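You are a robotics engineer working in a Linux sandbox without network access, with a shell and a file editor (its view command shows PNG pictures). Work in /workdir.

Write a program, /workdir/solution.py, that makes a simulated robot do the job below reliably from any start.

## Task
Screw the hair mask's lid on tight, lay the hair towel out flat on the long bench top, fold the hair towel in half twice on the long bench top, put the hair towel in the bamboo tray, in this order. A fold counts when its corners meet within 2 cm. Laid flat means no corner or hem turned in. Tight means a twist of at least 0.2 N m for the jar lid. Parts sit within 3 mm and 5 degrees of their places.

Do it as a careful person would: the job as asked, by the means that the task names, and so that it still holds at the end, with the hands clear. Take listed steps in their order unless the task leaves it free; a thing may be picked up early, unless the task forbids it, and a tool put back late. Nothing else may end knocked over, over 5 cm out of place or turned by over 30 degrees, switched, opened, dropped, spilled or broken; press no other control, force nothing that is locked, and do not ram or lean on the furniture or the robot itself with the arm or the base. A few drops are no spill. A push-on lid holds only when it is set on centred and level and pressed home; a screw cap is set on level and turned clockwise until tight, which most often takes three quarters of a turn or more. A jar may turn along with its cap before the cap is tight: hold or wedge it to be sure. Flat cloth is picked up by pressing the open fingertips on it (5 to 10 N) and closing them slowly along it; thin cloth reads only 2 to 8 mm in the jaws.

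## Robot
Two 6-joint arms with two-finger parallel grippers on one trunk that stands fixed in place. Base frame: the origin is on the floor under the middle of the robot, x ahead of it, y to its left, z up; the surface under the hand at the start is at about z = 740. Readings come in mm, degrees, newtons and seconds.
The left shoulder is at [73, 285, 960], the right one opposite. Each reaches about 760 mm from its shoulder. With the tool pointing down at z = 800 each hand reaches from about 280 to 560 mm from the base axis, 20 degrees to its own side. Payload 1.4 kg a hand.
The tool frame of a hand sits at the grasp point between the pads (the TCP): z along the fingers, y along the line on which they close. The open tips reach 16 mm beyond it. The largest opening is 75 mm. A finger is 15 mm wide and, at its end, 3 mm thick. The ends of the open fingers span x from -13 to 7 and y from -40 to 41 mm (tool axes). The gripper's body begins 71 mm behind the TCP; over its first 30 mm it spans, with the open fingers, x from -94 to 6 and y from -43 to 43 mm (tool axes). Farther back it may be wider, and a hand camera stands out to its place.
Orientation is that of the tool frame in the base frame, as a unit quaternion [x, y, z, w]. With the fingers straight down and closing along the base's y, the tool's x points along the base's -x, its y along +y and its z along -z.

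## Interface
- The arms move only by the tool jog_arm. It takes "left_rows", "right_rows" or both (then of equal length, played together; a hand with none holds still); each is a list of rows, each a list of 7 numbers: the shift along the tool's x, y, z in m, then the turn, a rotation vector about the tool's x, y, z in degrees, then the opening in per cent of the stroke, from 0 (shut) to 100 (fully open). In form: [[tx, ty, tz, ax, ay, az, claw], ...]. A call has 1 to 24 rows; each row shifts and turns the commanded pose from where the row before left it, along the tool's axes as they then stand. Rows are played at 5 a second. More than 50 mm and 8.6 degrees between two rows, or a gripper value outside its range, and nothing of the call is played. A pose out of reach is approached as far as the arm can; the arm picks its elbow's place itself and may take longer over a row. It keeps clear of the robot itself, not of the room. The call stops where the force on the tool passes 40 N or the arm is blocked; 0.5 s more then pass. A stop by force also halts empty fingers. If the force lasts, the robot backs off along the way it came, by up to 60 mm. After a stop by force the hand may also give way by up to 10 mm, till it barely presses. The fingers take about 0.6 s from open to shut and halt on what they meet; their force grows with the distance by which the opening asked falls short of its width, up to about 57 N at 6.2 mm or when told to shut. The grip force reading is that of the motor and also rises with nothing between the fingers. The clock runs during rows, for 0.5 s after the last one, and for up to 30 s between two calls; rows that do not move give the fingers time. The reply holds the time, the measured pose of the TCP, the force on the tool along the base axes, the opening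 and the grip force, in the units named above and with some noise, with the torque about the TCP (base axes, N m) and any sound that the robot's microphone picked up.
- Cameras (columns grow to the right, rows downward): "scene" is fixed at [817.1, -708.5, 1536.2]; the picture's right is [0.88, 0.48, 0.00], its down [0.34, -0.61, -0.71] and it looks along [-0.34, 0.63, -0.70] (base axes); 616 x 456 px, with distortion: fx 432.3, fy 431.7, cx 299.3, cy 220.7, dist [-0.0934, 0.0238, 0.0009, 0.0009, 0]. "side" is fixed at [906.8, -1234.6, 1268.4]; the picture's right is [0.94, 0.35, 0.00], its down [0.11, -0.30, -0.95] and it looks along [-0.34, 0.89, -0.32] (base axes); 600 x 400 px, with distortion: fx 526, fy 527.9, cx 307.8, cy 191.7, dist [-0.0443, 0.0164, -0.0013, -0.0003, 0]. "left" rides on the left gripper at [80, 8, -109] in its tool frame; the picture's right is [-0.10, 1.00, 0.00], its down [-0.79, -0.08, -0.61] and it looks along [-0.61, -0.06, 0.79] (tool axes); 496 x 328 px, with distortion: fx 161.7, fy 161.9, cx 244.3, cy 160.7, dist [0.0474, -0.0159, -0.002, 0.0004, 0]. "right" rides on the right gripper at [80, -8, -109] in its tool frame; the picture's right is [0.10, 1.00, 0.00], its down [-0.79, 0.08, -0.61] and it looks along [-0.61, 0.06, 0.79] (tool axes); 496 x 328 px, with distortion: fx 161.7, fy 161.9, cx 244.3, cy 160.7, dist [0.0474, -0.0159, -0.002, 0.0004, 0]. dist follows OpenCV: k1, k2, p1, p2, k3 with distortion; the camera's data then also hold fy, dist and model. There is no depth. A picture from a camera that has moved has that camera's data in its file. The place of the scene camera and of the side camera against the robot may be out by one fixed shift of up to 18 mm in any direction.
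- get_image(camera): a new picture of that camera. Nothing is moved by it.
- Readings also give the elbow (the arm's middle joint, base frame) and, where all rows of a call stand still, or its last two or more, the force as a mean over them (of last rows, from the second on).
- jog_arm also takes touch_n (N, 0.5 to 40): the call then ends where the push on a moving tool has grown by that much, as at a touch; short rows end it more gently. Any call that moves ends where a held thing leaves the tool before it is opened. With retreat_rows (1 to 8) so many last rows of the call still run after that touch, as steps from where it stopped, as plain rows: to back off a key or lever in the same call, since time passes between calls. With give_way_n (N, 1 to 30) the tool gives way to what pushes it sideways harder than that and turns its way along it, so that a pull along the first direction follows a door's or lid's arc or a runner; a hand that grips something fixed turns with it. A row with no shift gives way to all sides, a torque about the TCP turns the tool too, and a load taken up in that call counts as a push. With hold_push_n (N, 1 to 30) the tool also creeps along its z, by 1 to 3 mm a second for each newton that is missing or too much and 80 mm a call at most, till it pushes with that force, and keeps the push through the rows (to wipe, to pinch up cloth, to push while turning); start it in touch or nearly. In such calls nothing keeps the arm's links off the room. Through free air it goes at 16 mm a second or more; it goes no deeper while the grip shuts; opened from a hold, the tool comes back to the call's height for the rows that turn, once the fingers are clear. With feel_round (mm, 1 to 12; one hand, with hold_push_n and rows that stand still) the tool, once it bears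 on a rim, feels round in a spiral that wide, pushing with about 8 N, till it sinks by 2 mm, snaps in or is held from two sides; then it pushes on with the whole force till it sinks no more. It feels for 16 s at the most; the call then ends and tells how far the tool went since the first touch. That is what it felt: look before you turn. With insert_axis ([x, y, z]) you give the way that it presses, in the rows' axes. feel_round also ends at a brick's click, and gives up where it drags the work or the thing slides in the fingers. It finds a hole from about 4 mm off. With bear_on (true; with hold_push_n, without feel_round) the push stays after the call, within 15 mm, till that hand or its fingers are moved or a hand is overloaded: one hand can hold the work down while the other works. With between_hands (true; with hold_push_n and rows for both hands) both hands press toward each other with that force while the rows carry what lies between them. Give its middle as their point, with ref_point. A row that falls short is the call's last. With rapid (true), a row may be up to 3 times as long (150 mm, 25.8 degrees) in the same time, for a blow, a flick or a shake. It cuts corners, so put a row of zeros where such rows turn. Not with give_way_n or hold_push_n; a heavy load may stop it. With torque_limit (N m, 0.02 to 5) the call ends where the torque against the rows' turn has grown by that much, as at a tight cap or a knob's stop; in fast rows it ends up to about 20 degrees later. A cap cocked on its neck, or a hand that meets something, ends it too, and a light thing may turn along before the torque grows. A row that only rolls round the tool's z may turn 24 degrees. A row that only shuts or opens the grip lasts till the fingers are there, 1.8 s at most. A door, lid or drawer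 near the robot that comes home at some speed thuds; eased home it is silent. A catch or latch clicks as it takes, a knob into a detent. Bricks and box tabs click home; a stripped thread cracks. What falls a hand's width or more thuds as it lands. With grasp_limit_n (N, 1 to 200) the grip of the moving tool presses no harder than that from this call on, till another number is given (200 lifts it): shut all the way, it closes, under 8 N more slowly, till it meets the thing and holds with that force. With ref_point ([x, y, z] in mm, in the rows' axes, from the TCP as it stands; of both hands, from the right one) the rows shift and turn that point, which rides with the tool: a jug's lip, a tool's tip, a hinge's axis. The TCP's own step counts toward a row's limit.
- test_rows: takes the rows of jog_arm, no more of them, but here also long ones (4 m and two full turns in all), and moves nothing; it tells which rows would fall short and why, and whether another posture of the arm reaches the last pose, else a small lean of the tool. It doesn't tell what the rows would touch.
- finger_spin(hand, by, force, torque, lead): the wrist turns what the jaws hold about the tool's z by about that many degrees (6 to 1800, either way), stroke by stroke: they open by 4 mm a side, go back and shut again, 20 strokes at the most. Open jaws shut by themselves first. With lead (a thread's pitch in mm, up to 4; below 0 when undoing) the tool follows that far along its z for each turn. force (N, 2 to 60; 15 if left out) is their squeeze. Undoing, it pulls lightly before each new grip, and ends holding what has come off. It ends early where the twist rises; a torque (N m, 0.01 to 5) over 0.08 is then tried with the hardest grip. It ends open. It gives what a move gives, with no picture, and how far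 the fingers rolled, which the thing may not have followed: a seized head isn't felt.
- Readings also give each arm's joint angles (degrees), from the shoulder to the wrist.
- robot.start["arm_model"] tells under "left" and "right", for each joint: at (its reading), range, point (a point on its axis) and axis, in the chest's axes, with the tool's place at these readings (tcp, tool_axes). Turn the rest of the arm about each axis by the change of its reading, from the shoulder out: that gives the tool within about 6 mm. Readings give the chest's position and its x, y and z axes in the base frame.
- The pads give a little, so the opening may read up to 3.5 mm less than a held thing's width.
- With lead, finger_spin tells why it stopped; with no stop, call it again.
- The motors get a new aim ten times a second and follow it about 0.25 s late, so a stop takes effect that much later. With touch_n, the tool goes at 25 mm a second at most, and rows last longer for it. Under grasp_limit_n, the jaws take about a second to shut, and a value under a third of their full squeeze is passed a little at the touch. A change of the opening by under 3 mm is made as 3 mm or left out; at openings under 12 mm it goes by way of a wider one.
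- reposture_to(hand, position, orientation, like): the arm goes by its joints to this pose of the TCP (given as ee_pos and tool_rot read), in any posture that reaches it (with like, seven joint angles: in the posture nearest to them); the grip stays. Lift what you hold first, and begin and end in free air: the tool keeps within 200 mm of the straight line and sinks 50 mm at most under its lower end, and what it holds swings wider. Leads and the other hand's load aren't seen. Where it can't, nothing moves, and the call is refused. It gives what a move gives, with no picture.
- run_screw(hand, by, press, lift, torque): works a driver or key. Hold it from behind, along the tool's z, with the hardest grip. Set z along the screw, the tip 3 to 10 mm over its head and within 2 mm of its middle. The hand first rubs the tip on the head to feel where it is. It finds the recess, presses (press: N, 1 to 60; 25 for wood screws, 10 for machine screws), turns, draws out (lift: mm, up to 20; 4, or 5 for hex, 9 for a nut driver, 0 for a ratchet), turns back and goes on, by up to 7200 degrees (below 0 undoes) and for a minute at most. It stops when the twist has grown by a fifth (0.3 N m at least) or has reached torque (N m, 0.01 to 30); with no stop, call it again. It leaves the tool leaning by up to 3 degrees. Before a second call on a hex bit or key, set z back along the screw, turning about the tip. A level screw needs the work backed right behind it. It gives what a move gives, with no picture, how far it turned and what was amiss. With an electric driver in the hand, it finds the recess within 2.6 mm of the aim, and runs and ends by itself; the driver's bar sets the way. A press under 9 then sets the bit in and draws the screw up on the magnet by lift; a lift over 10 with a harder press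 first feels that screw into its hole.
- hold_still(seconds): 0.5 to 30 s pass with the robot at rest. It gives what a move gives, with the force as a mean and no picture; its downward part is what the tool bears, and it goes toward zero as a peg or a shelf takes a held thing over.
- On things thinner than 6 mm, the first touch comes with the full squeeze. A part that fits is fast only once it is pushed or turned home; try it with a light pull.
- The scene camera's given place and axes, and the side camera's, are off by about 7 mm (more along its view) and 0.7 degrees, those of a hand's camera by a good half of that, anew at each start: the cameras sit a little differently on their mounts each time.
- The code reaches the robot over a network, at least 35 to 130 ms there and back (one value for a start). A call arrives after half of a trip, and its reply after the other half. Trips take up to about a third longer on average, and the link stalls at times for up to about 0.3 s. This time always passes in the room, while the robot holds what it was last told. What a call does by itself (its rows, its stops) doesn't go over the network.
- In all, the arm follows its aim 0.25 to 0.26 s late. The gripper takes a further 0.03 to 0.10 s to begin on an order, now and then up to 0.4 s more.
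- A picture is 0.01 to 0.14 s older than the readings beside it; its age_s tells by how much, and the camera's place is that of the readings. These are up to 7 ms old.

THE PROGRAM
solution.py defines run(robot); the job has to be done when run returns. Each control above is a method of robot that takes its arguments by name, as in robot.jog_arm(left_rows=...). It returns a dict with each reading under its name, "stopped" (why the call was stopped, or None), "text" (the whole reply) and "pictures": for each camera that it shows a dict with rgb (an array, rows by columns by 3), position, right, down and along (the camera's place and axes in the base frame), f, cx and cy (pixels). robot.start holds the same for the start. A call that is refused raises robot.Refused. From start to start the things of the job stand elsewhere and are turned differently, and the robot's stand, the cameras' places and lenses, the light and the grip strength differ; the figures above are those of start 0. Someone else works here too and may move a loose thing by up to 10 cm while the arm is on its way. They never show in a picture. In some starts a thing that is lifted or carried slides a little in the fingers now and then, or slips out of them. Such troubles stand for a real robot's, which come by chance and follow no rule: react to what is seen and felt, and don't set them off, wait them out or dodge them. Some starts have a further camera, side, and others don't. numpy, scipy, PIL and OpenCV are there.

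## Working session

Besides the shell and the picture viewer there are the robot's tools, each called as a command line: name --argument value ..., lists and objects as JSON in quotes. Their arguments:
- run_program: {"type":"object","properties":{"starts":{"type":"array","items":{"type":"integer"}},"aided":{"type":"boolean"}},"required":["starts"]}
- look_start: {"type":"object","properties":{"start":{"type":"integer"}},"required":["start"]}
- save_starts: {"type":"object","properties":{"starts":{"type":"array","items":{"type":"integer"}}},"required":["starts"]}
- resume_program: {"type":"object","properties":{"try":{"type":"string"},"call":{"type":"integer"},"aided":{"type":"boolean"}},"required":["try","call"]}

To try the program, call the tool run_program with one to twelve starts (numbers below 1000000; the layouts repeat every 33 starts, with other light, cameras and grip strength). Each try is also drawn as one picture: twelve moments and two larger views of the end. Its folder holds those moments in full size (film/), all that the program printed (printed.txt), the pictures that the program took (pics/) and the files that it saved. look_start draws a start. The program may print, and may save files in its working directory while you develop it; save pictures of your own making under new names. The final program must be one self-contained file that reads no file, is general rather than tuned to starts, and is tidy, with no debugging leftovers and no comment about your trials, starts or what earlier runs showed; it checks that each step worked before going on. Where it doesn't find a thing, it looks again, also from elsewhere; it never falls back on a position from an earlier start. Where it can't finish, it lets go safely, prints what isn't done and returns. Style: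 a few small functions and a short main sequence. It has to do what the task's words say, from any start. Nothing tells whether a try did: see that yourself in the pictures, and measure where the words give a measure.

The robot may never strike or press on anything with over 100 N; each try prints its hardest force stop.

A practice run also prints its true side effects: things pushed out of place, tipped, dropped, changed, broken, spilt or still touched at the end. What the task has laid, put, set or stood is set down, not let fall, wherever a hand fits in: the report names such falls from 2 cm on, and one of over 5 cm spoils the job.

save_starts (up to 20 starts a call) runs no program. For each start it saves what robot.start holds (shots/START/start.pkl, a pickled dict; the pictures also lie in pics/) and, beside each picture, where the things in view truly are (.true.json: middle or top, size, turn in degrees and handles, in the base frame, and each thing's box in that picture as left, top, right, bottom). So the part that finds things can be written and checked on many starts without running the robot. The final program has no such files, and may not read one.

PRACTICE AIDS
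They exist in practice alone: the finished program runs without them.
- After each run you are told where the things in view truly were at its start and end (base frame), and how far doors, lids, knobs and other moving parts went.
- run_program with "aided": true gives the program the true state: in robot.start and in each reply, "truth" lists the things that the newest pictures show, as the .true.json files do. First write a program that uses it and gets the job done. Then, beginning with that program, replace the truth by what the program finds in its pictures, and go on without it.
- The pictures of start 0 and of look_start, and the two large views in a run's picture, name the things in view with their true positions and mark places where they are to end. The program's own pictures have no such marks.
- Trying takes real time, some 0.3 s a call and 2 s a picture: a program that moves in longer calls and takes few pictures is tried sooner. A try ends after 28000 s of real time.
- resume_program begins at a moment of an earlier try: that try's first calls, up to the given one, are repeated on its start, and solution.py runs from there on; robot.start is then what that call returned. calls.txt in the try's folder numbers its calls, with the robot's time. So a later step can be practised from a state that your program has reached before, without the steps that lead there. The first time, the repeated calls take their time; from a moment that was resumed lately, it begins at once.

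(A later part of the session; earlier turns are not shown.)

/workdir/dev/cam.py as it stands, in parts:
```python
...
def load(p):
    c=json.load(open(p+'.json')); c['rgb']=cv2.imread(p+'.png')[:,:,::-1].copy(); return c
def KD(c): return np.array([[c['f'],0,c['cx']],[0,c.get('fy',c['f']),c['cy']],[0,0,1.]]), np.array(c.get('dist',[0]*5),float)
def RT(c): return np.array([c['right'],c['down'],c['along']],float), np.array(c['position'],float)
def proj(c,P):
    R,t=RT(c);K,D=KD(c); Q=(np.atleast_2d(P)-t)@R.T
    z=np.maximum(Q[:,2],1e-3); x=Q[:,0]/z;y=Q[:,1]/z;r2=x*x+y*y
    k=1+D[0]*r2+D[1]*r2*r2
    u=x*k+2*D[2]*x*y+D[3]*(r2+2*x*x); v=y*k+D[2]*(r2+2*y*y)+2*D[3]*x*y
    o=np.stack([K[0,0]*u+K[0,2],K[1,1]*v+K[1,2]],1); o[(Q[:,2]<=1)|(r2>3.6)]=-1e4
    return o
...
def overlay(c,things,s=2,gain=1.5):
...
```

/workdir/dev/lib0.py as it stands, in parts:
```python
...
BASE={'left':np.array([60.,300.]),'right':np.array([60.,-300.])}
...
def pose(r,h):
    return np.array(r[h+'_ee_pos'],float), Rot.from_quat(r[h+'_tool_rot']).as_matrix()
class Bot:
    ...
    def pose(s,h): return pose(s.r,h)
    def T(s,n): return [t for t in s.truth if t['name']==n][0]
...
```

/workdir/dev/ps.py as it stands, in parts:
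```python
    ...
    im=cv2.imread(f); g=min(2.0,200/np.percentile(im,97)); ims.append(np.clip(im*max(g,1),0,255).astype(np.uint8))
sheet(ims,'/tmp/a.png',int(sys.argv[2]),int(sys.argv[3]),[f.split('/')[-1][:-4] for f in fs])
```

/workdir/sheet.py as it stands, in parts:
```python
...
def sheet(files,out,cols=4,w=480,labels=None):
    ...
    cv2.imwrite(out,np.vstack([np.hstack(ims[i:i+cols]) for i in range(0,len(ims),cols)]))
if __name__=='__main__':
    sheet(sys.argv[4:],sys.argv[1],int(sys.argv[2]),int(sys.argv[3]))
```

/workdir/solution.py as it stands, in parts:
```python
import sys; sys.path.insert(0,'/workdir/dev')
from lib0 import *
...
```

run_program --starts '[0,3,11,18]' --aided true

```text
start 0: the program ran to its end; ended at 35 s after 47 calls; force stops 0; side effects: none; picture: runs/006_start0/film.png
truly, at the start (base frame, mm): hair mask jar middle [503.0, -192.0, 768.0], turned -104.0 degrees; jar lid middle [346.0, -233.0, 755.0], turned 155.0 degrees; hair towel middle [625.0, -387.0, 758.0], its own corners [[570.0, -276.0, 743.0], [698.0, -297.0, 743.0], [675.0, -343.0, 749.0], [553.0, -541.0, 743.0]], 33% lying open; long bench top top [635.0, 135.0, 740.0], turned -90.0 degrees; towel basket top [437.0, 317.0, 745.0], turned -86.0 degrees; jar board middle [333.0, -288.0, 744.0], turned -88.0 degrees; bamboo tray middle [437.0, 317.0, 755.0], turned -86.0 degrees
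truly, at the end (base frame, mm): hair mask jar middle [503.0, -192.0, 768.0], turned -104.0 degrees; jar lid middle [346.0, -233.0, 755.0], turned 155.0 degrees; hair towel middle [625.0, -387.0, 758.0], its own corners [[570.0, -276.0, 743.0], [698.0, -297.0, 743.0], [675.0, -343.0, 749.0], [553.0, -541.0, 743.0]], 33% lying open; long bench top top [635.0, 135.0, 740.0], turned -90.0 degrees; towel basket top [437.0, 317.0, 745.0], turned -86.0 degrees; jar board middle [333.0, -288.0, 744.0], turned -88.0 degrees; bamboo tray middle [437.0, 317.0, 755.0], turned -86.0 degrees
  WARN margin left -9.823327179732999
  WARN margin right -9.823327179732999
  WARN margin left -5.559235560419253
  WARN margin right -5.559235560419225
  stopped: stopped in row 4 (left hand): the arm was blocked (hand on the other arm); the commanded pose is now the measured one
40.10179781913757

start 3: the program ran to its end; ended at 32 s after 47 calls; force stops 0; side effects: none; picture: runs/006_start3/film.png
truly, at the start (base frame, mm): hair mask jar middle [333.0, -232.0, 768.0], turned -173.0 degrees; jar lid middle [247.0, -340.0, 747.0], turned -29.0 degrees; hair towel middle [598.0, -459.0, 761.0], its own corners [[525.0, -367.0, 743.0], [652.0, -364.0, 743.0], [662.0, -381.0, 766.0], [574.0, -570.0, 750.0]], 29% lying open; long bench top top [635.0, 35.0, 740.0], turned -90.0 degrees; towel basket top [429.0, 182.0, 745.0], turned -92.0 degrees; jar board middle [376.0, -378.0, 744.0], turned -66.0 degrees; bamboo tray middle [429.0, 182.0, 755.0], turned -92.0 degrees
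truly, at the end (base frame, mm): hair mask jar middle [333.0, -232.0, 768.0], turned -173.0 degrees; jar lid middle [247.0, -340.0, 747.0], turned -29.0 degrees; hair towel middle [598.0, -459.0, 761.0], its own corners [[525.0, -367.0, 743.0], [652.0, -364.0, 743.0], [662.0, -381.0, 766.0], [574.0, -570.0, 750.0]], 29% lying open; long bench top top [635.0, 35.0, 740.0], turned -90.0 degrees; towel basket top [429.0, 182.0, 745.0], turned -92.0 degrees; bamboo tray middle [429.0, 182.0, 755.0], turned -92.0 degrees; jar board middle [376.0, -378.0, 744.0], turned -66.0 degrees
  WARN margin left -9.823327179732985
  WARN margin right -9.823327179732999
  WARN margin left -5.559235560419253
  WARN margin right -5.559235560419225
  stopped: stopped in row 1 (left hand): the arm was blocked (hand on the other arm); the commanded pose is now the measured one
35.1135630607605

start 11: the program ran to its end; ended at 31 s after 47 calls; force stops 0; side effects: none; picture: runs/006_start11/film.png
truly, at the start (base frame, mm): hair mask jar middle [474.0, -156.0, 768.0], turned -115.0 degrees; jar lid middle [480.0, -275.0, 747.0], turned 86.0 degrees; hair towel middle [653.0, -370.0, 760.0], its own corners [[598.0, -269.0, 743.0], [722.0, -289.0, 743.0], [768.0, -333.0, 756.0], [550.0, -402.0, 745.0]], 28% lying open; long bench top top [635.0, 135.0, 740.0], turned -90.0 degrees; towel basket top [463.0, 317.0, 745.0], turned -100.0 degrees; jar board middle [354.0, -330.0, 744.0], turned -111.0 degrees; bamboo tray middle [463.0, 317.0, 755.0], turned -100.0 degrees
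truly, at the end (base frame, mm): hair mask jar middle [474.0, -156.0, 768.0], turned -115.0 degrees; jar lid middle [480.0, -275.0, 747.0], turned 86.0 degrees; hair towel middle [653.0, -370.0, 760.0], its own corners [[598.0, -269.0, 743.0], [722.0, -289.0, 743.0], [768.0, -333.0, 756.0], [550.0, -402.0, 745.0]], 28% lying open; long bench top top [635.0, 135.0, 740.0], turned -90.0 degrees; towel basket top [463.0, 317.0, 745.0], turned -100.0 degrees; jar board middle [354.0, -330.0, 744.0], turned -111.0 degrees; bamboo tray middle [463.0, 317.0, 755.0], turned -100.0 degrees
  WARN margin left -9.823327179732999
  WARN margin right -9.823327179732999
  WARN margin left -5.559235560419253
  WARN margin right -5.559235560419225
38.37050700187683

start 18: the program ran to its end; ended at 33 s after 47 calls; force stops 0; side effects: none; picture: runs/006_start18/film.png
truly, at the start (base frame, mm): hair mask jar middle [321.0, -251.0, 768.0], turned -139.0 degrees; jar lid middle [466.0, -361.0, 747.0], turned 25.0 degrees; hair towel middle [531.0, -559.0, 761.0], its own corners [[494.0, -442.0, 744.0], [608.0, -483.0, 743.0], [653.0, -549.0, 756.0], [475.0, -660.0, 743.0]], 26% lying open; long bench top top [585.0, -15.0, 740.0], turned -90.0 degrees; towel basket top [416.0, 130.0, 745.0], turned -104.0 degrees; jar board middle [266.0, -484.0, 744.0], turned -83.0 degrees; bamboo tray middle [416.0, 130.0, 755.0], turned -104.0 degrees
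truly, at the end (base frame, mm): hair mask jar middle [321.0, -251.0, 768.0], turned -139.0 degrees; jar lid middle [466.0, -361.0, 747.0], turned 25.0 degrees; hair towel middle [531.0, -559.0, 761.0], its own corners [[494.0, -442.0, 744.0], [608.0, -483.0, 743.0], [653.0, -549.0, 756.0], [475.0, -660.0, 743.0]], 26% lying open; long bench top top [585.0, -15.0, 740.0], turned -90.0 degrees; towel basket top [416.0, 130.0, 745.0], turned -104.0 degrees; bamboo tray middle [416.0, 130.0, 755.0], turned -104.0 degrees; jar board middle [266.0, -484.0, 744.0], turned -83.0 degrees
  WARN margin left -9.823327179732956
  WARN margin right -9.823327179732999
  WARN margin left -5.559235560419253
  WARN margin right -5.559235560419225
  stopped: stopped in row 2 (left hand): the arm was blocked (hand on the other arm); the commanded pose is now the measured one
38.73018407821655
```

```bash
cd /workdir; ls -l --time-style=full-iso runs/*/cal.pkl
```

```text
-rw-r--r-- 1 agent agent 18201832 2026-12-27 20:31:17.703420424 +0000 runs/006_start0/cal.pkl
-rw-r--r-- 1 agent agent 18202308 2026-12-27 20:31:15.995420352 +0000 runs/006_start11/cal.pkl
-rw-r--r-- 1 agent agent 18201964 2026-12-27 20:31:16.355420368 +0000 runs/006_start18/cal.pkl
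-rw-r--r-- 1 agent agent 18201958 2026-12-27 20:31:13.275420238 +0000 runs/006_start3/cal.pkl
```

```bash
cd /workdir; cat > dev/fit0.py <<'E'
import sys,pickle; sys.path.insert(0,'/workdir/dev'); sys.path.insert(0,'/workdir')
from cam import *
from lib0 import *
from scipy.optimize import least_squares
from scipy.ndimage import map_coordinates
def feat(c):
    im=cv2.GaussianBlur(c['rgb'].astype(np.float32),(0,0),0.7)+4
    return (im[...,0]-im[...,2])/(im.sum(2)), np.log(im.mean(2))
def gmask(D,h):
    S=np.array([l['pic']['rgb'] for l in D['log'] if l['h']==h]).astype(np.float32)
    m=(np.percentile(S.mean(3),75,axis=0)<75).astype(np.uint8)
    m[:120]=0
    return cv2.dilate(cv2.morphologyEx(m,cv2.MORPH_CLOSE,np.ones((5,5))),np.ones((9,9)))
def moved(c,x):
    R,t=RT(c); c=dict(c); R=R@Rot.from_rotvec(x[:3],degrees=True).as_matrix().T
    c['right'],c['down'],c['along']=R; c['position']=t+x[3:6]; return c
def model(T,cp):
    out=[]
    for t in T:
        n=t['name']
        if n=='long bench top': c,z,N,k=t['top'],740,90,0
        elif n=='bamboo tray': c,z,N,k=t['centre'],770,20,1
        elif n=='jar board': c,z,N,k=t['centre'],748,10,2
        else: continue
        a=np.radians(t['yaw']);u=np.array([np.cos(a),np.sin(a),0]);v=np.array([-u[1],u[0],0])
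        for nrm,tan,d,l in[(u,v,t['size'][0],t['size'][1]),(-u,v,t['size'][0],t['size'][1]),(v,u,t['size'][1],t['size'][0]),(-v,u,t['size'][1],t['size'][0])]:
            m=np.array([c[0],c[1],z])+nrm*d/2
            if (cp-m)@nrm>-3: continue
            for s in np.linspace(-l/2+20,l/2-20,N): out.append((*(m+s*tan),*tan,*nrm,k))
    return np.array(out)
def fit(c,T,gm,x0=None):
    F,L=feat(c); x=np.zeros(6) if x0 is None else x0.copy(); H,W=F.shape
    M=model(T,np.array(c['position']))
    for it,rad in enumerate([18,10,6,3,3]):
        m=M if it>=2 else M[M[:,9]==0]
        cc=moved(c,x); p=proj(cc,m[:,:3]); t=proj(cc,m[:,:3]+m[:,3:6])-p; o=proj(cc,m[:,:3]+m[:,6:9])-p
        ok=(p[:,0]>4)&(p[:,0]<W-5)&(p[:,1]>4)&(p[:,1]<H-5)
        m,p,t,o=m[ok],p[ok],t[ok],o[ok]
        n=np.c_[-t[:,1],t[:,0]]; n/=np.linalg.norm(n,axis=1)[:,None]; n*=np.sign((n*o).sum(1))[:,None]
        s=np.arange(-rad-1,rad+1.01,.5); Q=p[:,None]+s[None,:,None]*n[:,None]
        f=map_coordinates(F,[Q[...,1],Q[...,0]],order=1,mode='nearest'); l=map_coordinates(L,[Q[...,1],Q[...,0]],order=1,mode='nearest')
        g=map_coordinates(gm,[Q[...,1],Q[...,0]],order=0,mode='nearest')
        df=f[:,:-4]-f[:,4:]; dl=l[:,:-4]-l[:,4:]
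        d=np.where(m[:,9:10]==0,df,np.where(m[:,9:10]==1,df*2,dl*0.3)); d[g[:,2:-2]>0]=0
        j=d.argmax(1); best=d.max(1); ok=(best>0.035)&(j>0)&(j<d.shape[1]-1)
        i=np.arange(len(j)); jj=np.clip(j,1,d.shape[1]-2); a,b_,c_=d[i,jj-1],d[i,jj],d[i,jj+1]
        off=s[2:-2][j]+.5*np.clip(.5*(a-c_)/(a-2*b_+c_-1e-9),-1,1)
        ok&=(a>0)&(c_>0)
        q=(p+off[:,None]*n)[ok]; m=m[ok]; n=n[ok]
        res=lambda x:np.r_[((proj(moved(c,x),m[:,:3])-q)*n).sum(1),x[:3]/6,x[3:]/(10 if it>=2 else 5)]
        r=least_squares(res,x,loss='cauchy',f_scale=max(.5,rad/6)); x=r.x
    cov=np.linalg.inv(r.jac.T@r.jac)
    return x,np.sqrt(np.diag(cov))*.4,q,np.median(abs(r.fun))
if __name__=='__main__':
    from sheet import sheet
    import glob
    for f in sorted(glob.glob('runs/006*/cal.pkl')):
        D=pickle.load(open(f,'rb')); T={t['name']:t for t in D['start']['truth']+D['truth']}.values(); ims=[]
        for h in BASE:
            gm=gmask(D,h)
            for k,l in enumerate([l for l in D['log'] if l['h']==h]):
                x,sd,q,e=fit(l['pic'],T,gm); l['x']=x; l['sd']=sd
                cc=moved(l['pic'],x); p,R=pose(l['r'],h)
                dR=Rot.from_rotvec(x[:3],degrees=True).as_matrix(); tip=cc['position']+dR@(p-l['pic']['position'])
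                if '_start0' in f or '_start11' in f: print(h[0],k,p.round(),'rot',x[:3],'cam',x[3:],'tcp',tip-p,'sd',sd,len(q),'%.2f'%e)
                im=overlay(cc,T,1)
                for u in q: cv2.circle(im,tuple(int(v+.5) for v in u),0,(0,255,0),-1)
                ims.append(im)
        pickle.dump([{k:v for k,v in l.items() if k!='pic'} for l in D['log']],open(f.replace('cal.','fit.'),'wb'))
        if '_start0' in f: sheet(ims[16:],'/tmp/a.png',4,496)
E
python3 dev/fit0.py
```

```text
l 0 [272.  18. 989.] rot [ 0.9  0.4 -1.2] cam [ 5.1 17.7  7.1] tcp [ 4.1 17.8  6.3] sd [0.  0.  0.  0.6 0.7 0.4] 182 0.14
l 1 [ 302.  249. 1000.] rot [ 0.1  0.5 -1.3] cam [ 5.7 16.9  4.6] tcp [ 4.7 15.2  3.9] sd [0.  0.1 0.1 0.7 0.7 0.5] 183 0.22
l 2 [419. 202. 952.] rot [ 0.4  1.2 -0.6] cam [ 9.   4.4 13. ] tcp [ 6.6  4.3 11.2] sd [0.  0.1 0.  0.6 0.3 0.6] 149 0.25
l 3 [419. 199. 948.] rot [-0.5  1.4 -0.9] cam [ 4.6 12.9 11.3] tcp [ 2.8 11.1  9.5] sd [0.1 0.1 0.1 0.9 0.7 0.8] 115 0.22
l 4 [420. 201. 946.] rot [ 0.7  0.8 -0.8] cam [14.9  0.5  5.4] tcp [12.4  1.3  4.1] sd [0.  0.  0.1 0.3 0.3 0.5] 119 0.24
l 5 [382. 283. 974.] rot [ 0.1  0.1 -0.9] cam [ 4.9 -2.4  1.4] tcp [ 4.2 -3.1  1.3] sd [0.  0.  0.  0.5 0.4 0.5] 206 0.23
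l 6 [492. 176. 992.] rot [ 0.7  0.4 -0.9] cam [ 9.7  6.9 -3.9] tcp [ 8.3  5.9 -5.4] sd [0.1 0.1 0.1 0.5 0.6 1.1] 114 0.11
l 7 [564.  78. 915.] rot [ 1.3  0.3 -0.3] cam [-0.2  0.1 -1.1] tcp [-0.8  0.4 -3.1] sd [0.1 0.1 0.3 3.9 4.  1.3] 82 0.10
l 8 [493.  84. 896.] rot [ 1.2 -0.  -0.9] cam [-0.3  0.2 -1.8] tcp [-1.3 -0.2 -3.1] sd [0.2 0.2 0.5 4.  4.  2.4] 74 0.06
l 9 [454. 126. 873.] rot [ 0.8  0.7 -1. ] cam [15.1  1.9  5.8] tcp [12.2  3.   4.5] sd [0.1 0.3 0.1 4.  0.5 1.7] 80 0.13
l 10 [303. 448. 892.] rot [-0.8  0.8 -1.6] cam [ 8.4  3.4 10.6] tcp [ 7.7 -0.3  9.1] sd [0.1 0.1 0.1 1.1 1.6 0.6] 81 0.14
l 11 [305. 449. 891.] rot [-0.5  0.8 -0.4] cam [13.3  1.1  9.3] tcp [11.2  0.   9.4] sd [0.1 0.1 0.  0.4 1.2 0.6] 108 0.23
l 12 [ 449.  301. 1114.] rot [ 0.5  1.4 -0.7] cam [ 0.1 13.4  5.8] tcp [-0.6 11.9  2.5] sd [0.2 0.2 0.3 0.6 8.4 3. ] 163 0.10
l 13 [403. 295. 856.] rot [-0.   1.3 -0.7] cam [ 7.   6.7 14. ] tcp [ 4.4  5.7 12.1] sd [0.  0.  0.  0.7 0.2 0.3] 134 0.21
l 14 [400. 296. 948.] rot [-0.   1.2 -0.8] cam [ 8.9  4.5 12.1] tcp [ 6.5  3.3 10.5] sd [0.  0.1 0.  0.5 0.3 0.5] 170 0.28
l 15 [305. 249. 993.] rot [-0.   0.6 -1.1] cam [ 5.8 17.1  5.6] tcp [ 4.4 15.4  4.8] sd [0.  0.1 0.1 0.7 0.6 0.6] 182 0.17
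r 0 [ 286. -272.  987.] rot [-0.7  0.8  0.1] cam [ 4.4 -2.   2.7] tcp [ 2.9 -3.1  1.4] sd [0.1 0.1 0.  0.6 0.9 0.8] 146 0.25
r 1 [ 300. -251. 1000.] rot [-0.9  0.8  0.1] cam [3.3 1.3 4.9] tcp [ 1.9 -0.3  3.8] sd [0.1 0.1 0.  0.6 0.8 0.5] 155 0.22
r 2 [ 421. -200.  951.] rot [-1.1  0.6 -0. ] cam [1.6 1.1 3.3] tcp [ 0.5 -1.   2.4] sd [0.  0.1 0.  0.3 0.5 0.4] 148 0.24
r 3 [ 419. -198.  946.] rot [-0.7 -0.1  1.1] cam [-2.2 -1.1 -4.3] tcp [-0.7 -1.5 -3.5] sd [0.1 0.1 0.1 1.5 1.3 1. ] 84 0.17
r 4 [ 420. -200.  946.] rot [-1.6 -0.5  0.4] cam [1.1 1.2 2.5] tcp [ 1.6 -1.8  0.7] sd [0.1 0.2 0.1 2.1 0.4 1.8] 119 0.13
r 5 [ 382. -282.  972.] rot [-1.2 -0.3  0.9] cam [3.1 1.9 0.3] tcp [ 3.1  0.2 -0.3] sd [0.  0.  0.  0.3 0.5 0.5] 297 0.24
r 6 [ 491. -176.  990.] rot [-1.9  0.4 -0.9] cam [-5.3 10.6  5. ] tcp [-4.6  7.1  2.2] sd [0.  0.1 0.1 1.6 2.2 0.7] 180 0.16
r 7 [565. -78. 912.] rot [-1.7  0.2 -0.3] cam [ 1.9 17.7 -1.4] tcp [ 2.2 15.8 -3.8] sd [0.  0.1 0.2 1.6 4.9 1.6] 136 0.12
r 8 [494. -82. 894.] rot [-1.9 -0.2 -0.3] cam [ 4.3 24.7 -2.5] tcp [ 4.9 22.  -4.3] sd [0.1 0.1 0.2 2.6 4.9 2.1] 121 0.09
r 9 [ 454. -126.  874.] rot [-1.8 -0.9  0. ] cam [-1.2 -0.1  2.6] tcp [ 0.4 -3.3  0.1] sd [0.1 0.3 0.1 4.  0.4 2.2] 57 0.08
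r 10 [ 303. -448.  894.] rot [-0.6  0.5  0.7] cam [-0.9  6.2  1.3] tcp [-1.4  6.   1. ] sd [0.1 0.  0.1 0.4 0.7 0.3] 90 0.11
r 11 [ 304. -449.  892.] rot [-0.8 -0.5  0.5] cam [ 1.2  0.2 -5.6] tcp [ 1.6 -1.  -6.3] sd [0.1 0.1 0.  0.5 0.4 1.3] 170 0.21
r 12 [ 451. -302. 1116.] rot [-1.1  0.8 -0.5] cam [-4.3  5.9  2.9] tcp [-4.5  4.3  1. ] sd [0.1 0.2 0.2 2.8 4.4 3.8] 140 0.11
r 13 [ 404. -299.  858.] rot [-1.1  0.   0.8] cam [-2.5 -1.8 -1.2] tcp [-2.6 -2.8 -1.4] sd [0.  0.1 0.1 0.3 0.2 0.4] 106 0.13
r 14 [ 404. -299.  949.] rot [-0.5  1.2 -0. ] cam [ 1.2 -3.7  1.2] tcp [-1.1 -4.8 -0.5] sd [0.  0.1 0.  0.4 0.5 0.5] 133 0.21
r 15 [ 306. -251.  995.] rot [-1.   0.8  0. ] cam [2.8 2.6 5.2] tcp [1.3 0.7 4. ] sd [0.1 0.1 0.  0.6 0.9 0.5] 161 0.25
l 0 [271.  37. 988.] rot [ 1.4 -2.2 -4.7] cam [ 6.1 14.   3.2] tcp [9.3 9.5 6.3] sd [0.  0.1 0.  0.6 0.8 0.4] 165 0.09
l 1 [304. 250. 999.] rot [ 1.8 -0.8 -4.7] cam [ 7.4 -3.1  7.8] tcp [ 8.2 -6.5  8.7] sd [0.  0.  0.1 0.6 0.4 0.4] 184 0.12
l 2 [420. 203. 952.] rot [ 1.5 -0.7 -4.7] cam [ 7.7 10.5  9.8] tcp [ 8.2  6.4 10.5] sd [0.  0.1 0.1 1.3 1.  1.1] 132 0.18
l 3 [420. 200. 947.] rot [ 1.5 -0.7 -4.7] cam [-3.2  9.9  5.5] tcp [3.5 8.5 7.9] sd [0.1 0.1 0.  1.  0.7 1.1] 107 0.16
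l 4 [421. 201. 947.] rot [ 1.9 -0.4 -4.5] cam [ 16.  -10.9   9.9] tcp [11.  -9.8  7.7] sd [0.1 0.  0.1 0.3 0.3 0.5] 123 0.21
l 5 [382. 283. 972.] rot [ 0.8 -0.9 -4.6] cam [ 6.4 -7.1  4.1] tcp [ 4.8 -9.7  4.3] sd [0.  0.  0.  0.4 0.3 0.5] 188 0.18
l 6 [493. 174. 990.] rot [ -0.4  -7.  -12. ] cam [ -0.2  -0.  -61.4] tcp [-10.8 -22.3 -47.9] sd [0.2 0.3 0.5 4.  4.  3.2] 88 0.10
l 7 [564.  79. 912.] rot [  1.1  -5.5 -10. ] cam [ -0.2   0.1 -30.7] tcp [-10.4 -18.1 -21.8] sd [0.1 0.2 0.4 4.  4.  1.9] 81 0.13
l 8 [459.  87. 892.] rot [ 3.4 -1.9 -3.8] cam [12.9  3.5  4.1] tcp [10.9  1.3  3.4] sd [0.1 0.1 0.1 0.7 3.6 1.4] 100 0.12
l 9 [458.  90. 891.] rot [ 3.4 -1.8 -3.8] cam [13.   2.8  5.3] tcp [10.8  1.   4.1] sd [0.1 0.1 0.1 0.7 2.9 0.9] 103 0.15
l 10 [221. 132. 833.] rot [ 2.8 -3.  -4. ] cam [-0.4 12.9 -0.6] tcp [ 6.1 11.2  5.1] sd [0.  0.2 0.3 3.3 5.3 2.6] 69 0.09
l 11 [221. 132. 832.] rot [  1.   -3.1 -10. ] cam [2.  0.3 8.4] tcp [-11.  -10.5  10.5] sd [0.1 0.1 0.4 5.  4.  2.5] 43 0.14
l 12 [ 348.  102. 1108.] rot [ 4.9 -1.1 -1.9] cam [-2.2  9.9  5.4] tcp [-1.6  4.9 10. ] sd [0.  0.1 0.1 0.5 1.7 0.9] 174 0.10
l 13 [350.  49. 855.] rot [-0.2 -2.8 -0.3] cam [ 0.1 -0.   0.1] tcp [ 4.3 -1.   5.3] sd [0.5 0.5 0.7 3.9 4.  3.9] 23 0.36
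l 14 [335.  47. 957.] rot [ 2.7 -3.  -3.6] cam [ 3.4 17.9 -0.9] tcp [ 6.7 14.9  4.2] sd [0.  0.1 0.1 0.7 1.  0.7] 134 0.18
l 15 [281.  58. 965.] rot [ 2.8 -2.7 -4.3] cam [ 3.8 17.   0.9] tcp [ 7.6 13.8  5.3] sd [0.  0.1 0.1 0.8 1.  0.6] 133 0.14
r 0 [ 288. -269.  987.] rot [-0.1  0.8 -0.1] cam [ 7.  -0.8  8.1] tcp [ 5.4 -1.1  6.9] sd [0.  0.1 0.  0.6 0.6 0.6] 163 0.18
r 1 [ 299. -251. 1000.] rot [-0.2  0.8 -0.2] cam [ 7.2 -0.7  8.6] tcp [ 5.8 -1.2  7.5] sd [0.  0.1 0.  0.6 0.7 0.5] 167 0.24
r 2 [ 418. -203.  953.] rot [-0.8  0.6 -0.1] cam [ 6.4  8.8 11.2] tcp [ 5.4  7.1 10.3] sd [0.1 0.1 0.  0.4 1.5 0.6] 143 0.25
r 3 [ 419. -197.  947.] rot [-0.6 -0.2  1.3] cam [-4.5 -9.8 -2.2] tcp [-2.6 -9.8 -1.4] sd [0.1 0.2 0.1 2.2 3.  1.7] 61 0.16
r 4 [ 421. -201.  947.] rot [-0.4  0.2  0.1] cam [ 2.5 -0.8  4.7] tcp [ 2.1 -1.6  4.1] sd [0.  0.1 0.  0.6 0.3 0.6] 132 0.14
r 5 [ 383. -280.  973.] rot [-0.2  0.   0.4] cam [5.3 2.9 5.2] tcp [4.9 2.8 5. ] sd [0.  0.  0.  0.3 0.3 0.3] 315 0.18
r 6 [ 491. -175.  992.] rot [-0.9  0.8 -0.6] cam [-1.2  4.4  7.8] tcp [-1.3  2.5  5.3] sd [0.1 0.1 0.2 1.4 2.5 0.9] 182 0.16
r 7 [565. -78. 916.] rot [-0.9  0.4  0.1] cam [ 7.5 18.1 -1. ] tcp [ 7.2 17.6 -2.9] sd [0.  0.1 0.2 2.2 4.3 1.9] 129 0.10
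r 8 [462. -87. 894.] rot [-1.5  0.3 -0.8] cam [ 0.3 11.8  4.3] tcp [0.8 8.6 2.3] sd [0.1 0.2 0.2 4.  5.1 2.5] 95 0.08
r 9 [461. -89. 892.] rot [-1.6  0.4 -1. ] cam [0.2 8.4 6.2] tcp [0.8 4.7 3.9] sd [0.1 0.2 0.2 4.  4.5 2.2] 93 0.08
r 10 [ 217. -133.  836.] rot [-1.5 -0.2 -0.6] cam [13.5  0.8 -0.4] tcp [13.6 -2.8  0.4] sd [0.1 0.1 0.3 2.9 3.9 1.8] 76 0.09
r 11 [ 217. -134.  837.] rot [ 1.5 -0.5 12.1] cam [0.1 0.2 2.5] tcp [-19.9  15.2   5.6] sd [0.1 0.3 0.8 4.  4.  4.1] 49 0.09
r 12 [ 344. -100. 1108.] rot [-1.5 -0.3 -0.4] cam [-0.4  1.3 -5.9] tcp [-0.5  0.5 -4.6] sd [0.1 0.2 0.2 4.  4.4 2.5] 150 0.08
r 13 [343. -48. 860.] rot [-1.4 -0.4  0.5] cam [-4.8  5.2  9.6] tcp [-4.2  3.9 10.3] sd [0.1 0.1 0.1 0.8 3.4 0.8] 83 0.22
r 14 [329. -44. 960.] rot [-1.6  0.  -0.7] cam [4.7 7.2 4.6] tcp [4.8 3.5 4.2] sd [0.1 0.1 0.1 0.5 1.4 0.4] 122 0.11
r 15 [276. -43. 972.] rot [-2.4 -0.2 -1.1] cam [ 8.9 14.2  3.3] tcp [9.  8.6 4.1] sd [0.1 0.1 0.1 0.8 2.  0.5] 105 0.10
```

View /tmp/a.png

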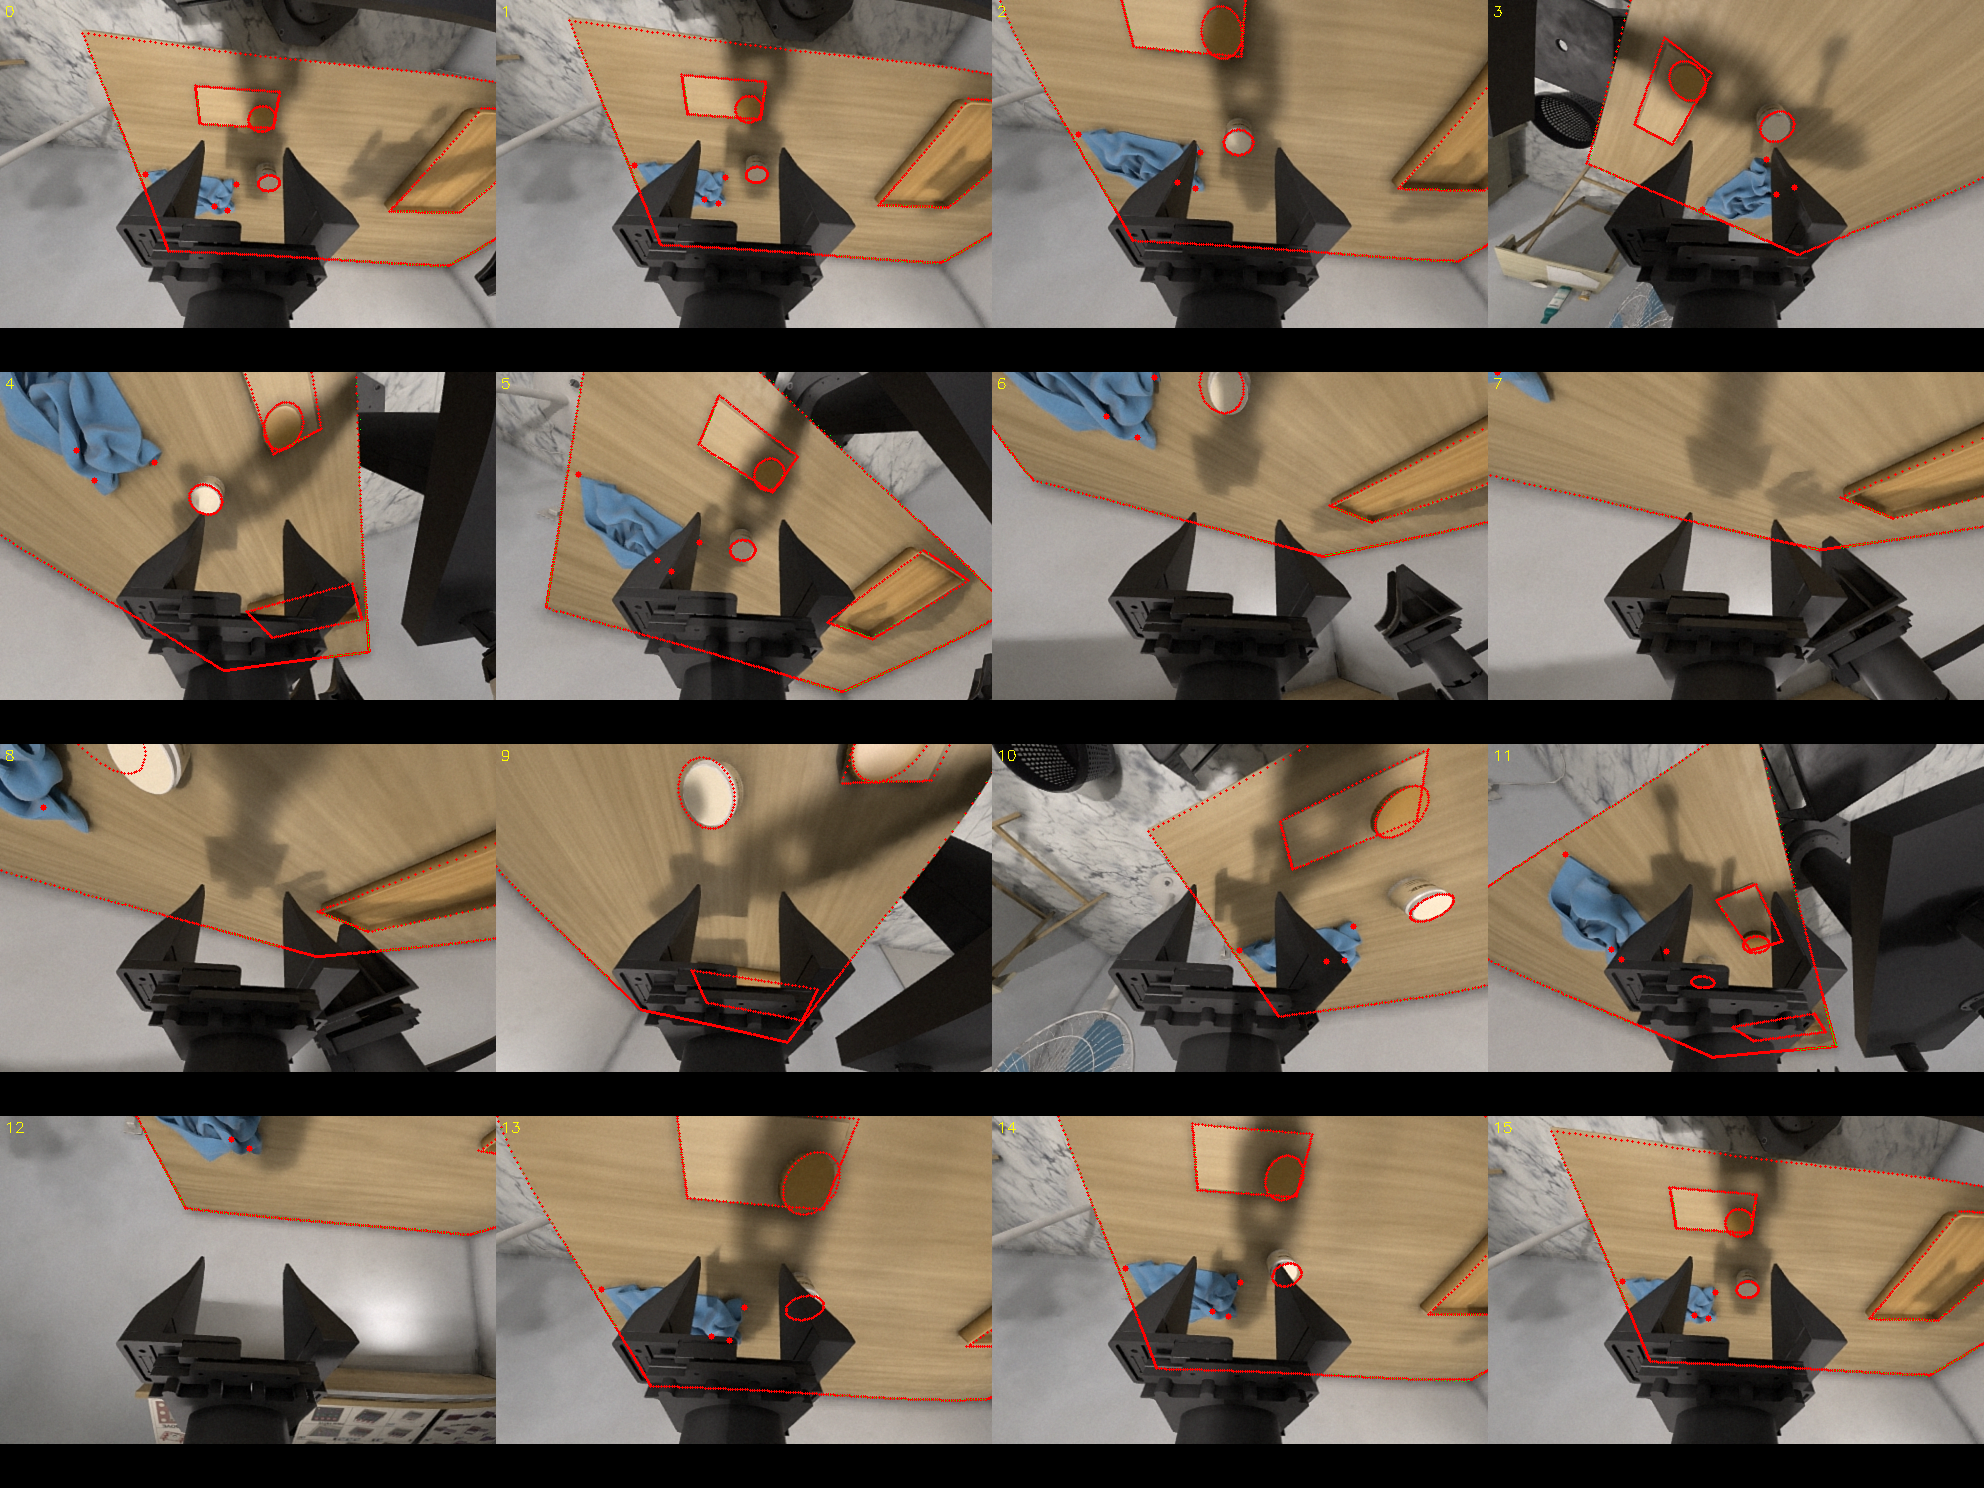

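```bash
cd /workdir; cat > dev/fit1.py <<'E'
import sys,pickle,glob; sys.path.insert(0,'/workdir/dev'); sys.path.insert(0,'/workdir')
from fit0 import *
def rx(a):
    c,s=np.cos(np.radians(a)),np.sin(np.radians(a)); return np.array([[1,0,0],[0,c,-s],[0,s,c]])
def ry(a):
    c,s=np.cos(np.radians(a)),np.sin(np.radians(a)); return np.array([[c,0,s],[0,1,0],[-s,0,c]])
def rz(a):
    c,s=np.cos(np.radians(a)),np.sin(np.radians(a)); return np.array([[c,-s,0],[s,c,0],[0,0,1]])
def fk(h,q,full=False):
    A=rz(q[0]); S=np.array([*BASE[h],960])+A@[20,0,0]
    E=S+A@ry(q[1])@[0,0,264]; W=E+A@ry(q[1]+q[2]-13.76)@[0,0,252.3]
    B=A@ry(q[1]+q[2]+q[3]-180); C=W+B@[0,0,-73.9]
    R=B@rx(q[4]-90)@rz(q[5])@DOWN; p=C+R@[44,0,166.4]
    if not full: return p,R
    ms=[(1.0,(S+E)/2,1),(1.2,(E+W)/2,2),(.4,C,3),(.9,C+R@[3,0,60],5)]
    ax=[(S,[0,0,1]),(S,A[:,1]),(E,A[:,1]),(W,A[:,1]),(C,B[:,0]),(C,-R[:,2])]
    tau=np.array([sum(np.cross(c-o,[0,0,-9.81e-3*m])@a for m,c,k in ms if k>=j) for j,(o,a) in enumerate(ax)])
    return p,R,tau
def edges(c,cc,M,gm,rad,FL):
    F,L=FL; H,W=F.shape; m=M
    p=proj(cc,m[:,:3]); t=proj(cc,m[:,:3]+m[:,3:6])-p; o=proj(cc,m[:,:3]+m[:,6:9])-p
    ok=(p[:,0]>4)&(p[:,0]<W-5)&(p[:,1]>4)&(p[:,1]<H-5)
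    m,p,t,o=m[ok],p[ok],t[ok],o[ok]
    n=np.c_[-t[:,1],t[:,0]]; n/=np.linalg.norm(n,axis=1)[:,None]; n*=np.sign((n*o).sum(1))[:,None]
    s=np.arange(-rad-1,rad+1.01,.5); Q=p[:,None]+s[None,:,None]*n[:,None]
    f=map_coordinates(F,[Q[...,1],Q[...,0]],order=1,mode='nearest'); l=map_coordinates(L,[Q[...,1],Q[...,0]],order=1,mode='nearest')
    g=map_coordinates(gm,[Q[...,1],Q[...,0]],order=0,mode='nearest')
    df=f[:,:-4]-f[:,4:]; dl=l[:,:-4]-l[:,4:]
    d=np.where(m[:,9:10]==0,df,np.where(m[:,9:10]==1,df*2,dl*0.3)); d[g[:,2:-2]>0]=0
    j=d.argmax(1); best=d.max(1); ok=(best>0.035)&(j>0)&(j<d.shape[1]-1)
    i=np.arange(len(j)); jj=np.clip(j,1,d.shape[1]-2); a,b_,c_=d[i,jj-1],d[i,jj],d[i,jj+1]
    off=s[2:-2][j]+.5*np.clip(.5*(a-c_)/(a-2*b_+c_-1e-9),-1,1)
    ok&=(a>0)&(c_>0)
    return m[ok],(p+off[:,None]*n)[ok],n[ok]
def camera(l,x,dq=0):
    p,R=fk(l['h'],l['q']+x[:6]+x[15:21]*l['tau']+dq)
    c=dict(l['pic']); c['position']=p+R@(l['mp']+x[6:9]); c['right'],c['down'],c['along']=(R@Rot.from_rotvec(x[9:12],degrees=True).as_matrix()@l['mR']).T
    c['f']=c['f']*(1+x[12]/100); c['fy']=c['fy']*(1+x[12]/100); c['cx']=c['cx']+x[13]; c['cy']=c['cy']+x[14]
    return c
PRI=np.r_[[3]*6,[3]*3,[.5]*3,1,1.5,1.5,1e-3,.3,.3,1,1,1e-3]
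if __name__=='__main__':
    np.set_printoptions(precision=2)
    for f in sorted(glob.glob('runs/006*/cal.pkl')):
        D=pickle.load(open(f,'rb')); T={t['name']:t for t in D['start']['truth']+D['truth']}.values()
        for h in BASE:
            gm=gmask(D,h); Ls=[l for l in D['log'] if l['h']==h]
            p,R=pose(Ls[0]['r'],h); Rc,t=RT(Ls[0]['pic']); mp=R.T@(t-p); mR=R.T@Rc.T
            for l in Ls:
                Rc,t=RT(l['pic']); R=Rot.from_matrix(Rc.T@mR.T).as_matrix(); l['q']=ik(h,t-R@mp,R); l['mp'],l['mR']=mp,mR
                l['tau']=fk(h,l['q'],1)[2]; l['FL']=feat(l['pic']); l['M']=model(T,t)
            x=np.zeros(21)
            for it,rad in enumerate([18,10,6,4,4]):
                E=[edges(l['pic'],camera(l,x),l['M'] if it>1 else l['M'][l['M'][:,9]==0],gm,rad,l['FL']) for l in Ls]
                one=lambda l,e,x,dq=0:((proj(camera(l,x,dq),e[0][:,:3])-e[1])*e[2]).sum(1)
                r=least_squares(lambda x:np.r_[np.concatenate([one(l,e,x) for l,e in zip(Ls,E)]),x/PRI*2],x,loss='soft_l1',f_scale=max(.5,rad/6),max_nfev=12); x=r.x
            print(f[9:16],h[0],'dq',x[:6],'mp',x[6:9],'mr',x[9:12],'k',x[12:15],'c',x[16:20],'res',np.median(abs(r.fun)).round(2))
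            if '_start0' in f:
              for l,e in zip(Ls,E):
                r=least_squares(lambda d:np.r_[one(l,e,x,d),d*2],np.zeros(6),loss='soft_l1',f_scale=.5)
                print('    q',l['q'].round(),'dq',r.x,'%.2f %.2f'%(np.median(abs(one(l,e,x))),np.median(abs(r.fun))),(fk(h,l['q']+r.x)[0]-fk(h,l['q'])[0]).round())
E
time python3 dev/fit1.py
python3 -c "
import cv2,numpy as np
R=[]
for h in ['left','right']:
  for k in range(2):
    R.append(np.hstack([cv2.resize(cv2.imread(f'shots/{i}/pics/000_{h}.png')[120:190,180:310],None,fx=2.5,fy=2.5,interpolation=cv2.INTER_NEAREST) for i in range(k*6,k*6+6)]))
cv2.imwrite('/tmp/a.png',np.vstack(R))
"
```

```text
start0/ l dq [ 0.27  2.78 -6.34  3.59 -0.04 -1.26] mp [ 3.7   4.94 -4.42] mr [-0.08 -0.73 -0.03] k [ 1.58 -0.3   0.66] c [-0.05  0.34  0.59 -2.33] res 0.58
    q [-48.  24.  73.  82.  90.  47.] dq [-0.03 -0.22  0.53 -0.11  0.32 -0.02] 1.52 0.33 [-1.  2. -1.]
    q [-10.   4.  96.  80.  90.  10.] dq [-0.62 -0.7   0.97 -0.51  0.1   0.47] 0.57 0.33 [-3. -2. -1.]
    q [-14.  32.  69.  78.  90.  14.] dq [-0.39  0.09 -1.07  1.2   0.04  0.7 ] 0.68 0.29 [-1. -3.  4.]
    q [-9. 26. 80. 74. 90. 69.] dq [ 0.92 -0.19  0.05  0.12 -0.69 -0.98] 0.56 0.38 [-0.  4.  2.]
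    q [-20.  31.  72.  77.  90. -40.] dq [-0.38  0.58 -0.62  0.22  0.59  0.62] 0.75 0.40 [ 1. -2. -1.]
    q [ -6.  28.  73.  87.  91. -21.] dq [-0.46 -0.09  0.28 -0.27  0.13  0.36] 0.93 0.69 [-0. -2. -1.]
    q [-14.  21.  79.  50.  82. -10.] dq [-0.13  0.14  1.4  -1.95  0.22 -0.05] 0.25 0.19 [ 2. -1. -6.]
    q [-23.  40.  70.  33.  86.  -2.] dq [-0.08  0.39  0.06 -0.71  0.01 -0.15] 0.27 0.17 [ 2. -1. -3.]
    q [-27.  34.  80.  39.  90.  -3.] dq [ 0.09  0.23  0.14 -0.42  0.36  0.08] 0.19 0.12 [ 1.  1. -2.]
    q [-29.  34.  84.  52.  91. -55.] dq [ 0.09  0.11 -0.01 -0.1   0.28  0.12] 0.35 0.13 [ 1.  1. -0.]
    q [ 32.  15. 108.  57.  89.  -2.] dq [ 0.06  0.07  0.08  0.07 -0.35  0.05] 0.46 0.13 [-0. -1. -1.]
    q [ 23.   7. 117.  56.  89. -83.] dq [-0.09 -0.57  0.82 -0.47  0.16  0.37] 0.30 0.30 [-2. -1. -1.]
    q [ 1. -1. 83. 53. 88. -0.] dq [ 0.17 -0.12 -0.61  0.84 -0.31  0.06] 0.40 0.18 [-2.  0.  3.]
    q [-0. 30. 96. 54. 89.  0.] dq [-0.25 -1.32  0.89  0.91 -0.12  0.46] 0.55 0.17 [-7. -2.  5.]
    q [-0. 26. 80. 75. 89.  0.] dq [-0.5  -0.09 -0.71  1.1  -0.13  0.58] 0.79 0.32 [-2. -4.  4.]
    q [-10.   4.  97.  78.  89.   9.] dq [-0.24 -0.71  0.85 -0.25 -0.02  0.26] 0.53 0.36 [-3. -1. -0.]
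start0/ r dq [-0.01 -0.52 -0.99  0.14 -0.6   0.45] mp [-4.64  1.    0.07] mr [ 0.49  0.51 -0.05] k [ 0.04 -0.37  0.5 ] c [0.05 0.17 0.51 3.24] res 0.41
    q [  6.  -0. 103.  77.  90.  -6.] dq [-0.4   0.17 -0.43  0.77  0.34  0.03] 0.33 0.22 [-1. -1.  2.]
    q [ 10.   3.  97.  80.  90. -10.] dq [-0.15  0.12 -0.63  0.96  0.26 -0.29] 0.30 0.26 [-1.  0.  3.]
    q [ 14.  33.  69.  78.  90. -14.] dq [ 0.05 -0.51  0.21  0.57  0.05 -0.58] 1.01 0.28 [-3.  0.  3.]
    q [  9.  27.  79.  75.  90. -69.] dq [ 0.58 -0.03  0.15 -0.3  -0.13 -0.43] 0.87 0.27 [-0.  4. -1.]
    q [20. 31. 73. 77. 90. 40.] dq [-0.26 -0.12  0.07  0.14 -0.41  0.11] 1.12 0.20 [ 0. -3.  1.]
    q [ 6. 28. 73. 87. 89. 21.] dq [ 0.23 -0.13 -0.09  0.11 -0.12 -0.04] 0.39 0.26 [-0.  1.  1.]
    q [14. 20. 81. 49. 98. 10.] dq [ 0.21 -0.24  0.    0.3  -0.28 -0.37] 0.26 0.17 [-2.  1.  1.]
    q [23. 41. 69. 33. 94.  2.] dq [ 0.2   0.    0.02 -0.05 -0.12 -0.07] 0.18 0.14 [-1.  2. -0.]
    q [27. 35. 80. 39. 90.  3.] dq [ 0.29 -0.1  -0.06  0.22 -0.53 -0.19] 0.84 0.18 [-1.  1.  1.]
    q [29. 34. 85. 51. 89. 56.] dq [ 0.18  0.08 -0.02  0.04 -0.69 -0.33] 0.60 0.09 [-0. -1.  0.]
    q [-31.  15. 107.  58.  91.   2.] dq [ 0.37 -1.2   1.33 -0.11  0.54  0.25] 1.87 0.14 [-3.  6.  1.]
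    q [-23.   7. 117.  56.  91.  83.] dq [-0.24  0.8  -0.27 -0.35  0.37  0.22] 0.47 0.18 [ 2. -1. -3.]
    q [-1. -1. 83. 53. 91.  0.] dq [ 0.26 -0.03  0.07 -0.05  0.04 -0.26] 0.41 0.15 [-0.  2. -0.]
    q [-0. 30. 95. 54. 91.  0.] dq [-0.15  0.33 -0.18 -0.21 -0.01  0.09] 0.30 0.17 [ 1. -1. -1.]
    q [-0. 26. 79. 75. 91.  0.] dq [-0.61 -0.08  0.44  0.16  0.43  0.16] 0.38 0.25 [-3. -3. -1.]
    q [ 9.  4. 97. 78. 91. -9.] dq [-0.02  0.11 -0.68  1.09  0.27 -0.47] 0.32 0.24 [-2.  1.  3.]
start11 l dq [-0.44  0.34 -1.84 -0.42  2.12 -4.43] mp [ -8.6    3.32 -14.27] mr [ 0.36 -1.23 -0.04] k [0.68 1.75 1.82] c [-0.01  0.51  0.01  2.34] res 0.79
start11 r dq [-0.58  0.28  0.4  -0.46 -0.28  0.61] mp [-3.11 -0.06 -8.74] mr [ 0.2  -0.59 -0.01] k [ 0.32 -2.08  0.17] c [0.02 0.06 0.53 1.12] res 0.54
start18 l dq [ 0.74  1.69 -5.21  2.94 -1.44 -1.24] mp [-2.05 -1.81  0.71] mr [-0.15 -0.94  0.08] k [ 2.52 -2.11  2.45] c [-0.01  0.3   0.79  0.06] res 0.66
start18 r dq [-0.57  4.55 -9.01  7.63 -0.64 -1.52] mp [-0.56 -3.76 -1.49] mr [-0.35 -1.18  0.1 ] k [ 1.97 -0.02  3.43] c [-0.09  0.33  1.02 -1.91] res 0.52
start3/ l dq [-0.12  3.36 -6.39  4.1   0.41 -2.5 ] mp [ 10.25   1.14 -21.72] mr [-0.33 -0.82 -0.02] k [ 3.21 -2.49  3.62] c [-0.05  0.37  0.73 -0.29] res 0.54
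start3/ r dq [-1.19  0.9  -4.12  1.66  2.38  0.57] mp [ 1.04 -2.28 -2.16] mr [-0.18 -0.78  0.04] k [0.78 0.23 1.93] c [ 0.01  0.35  0.34 -2.91] res 0.47
real	0m12.875s
user	0m23.159s
sys	0m0.175s
```

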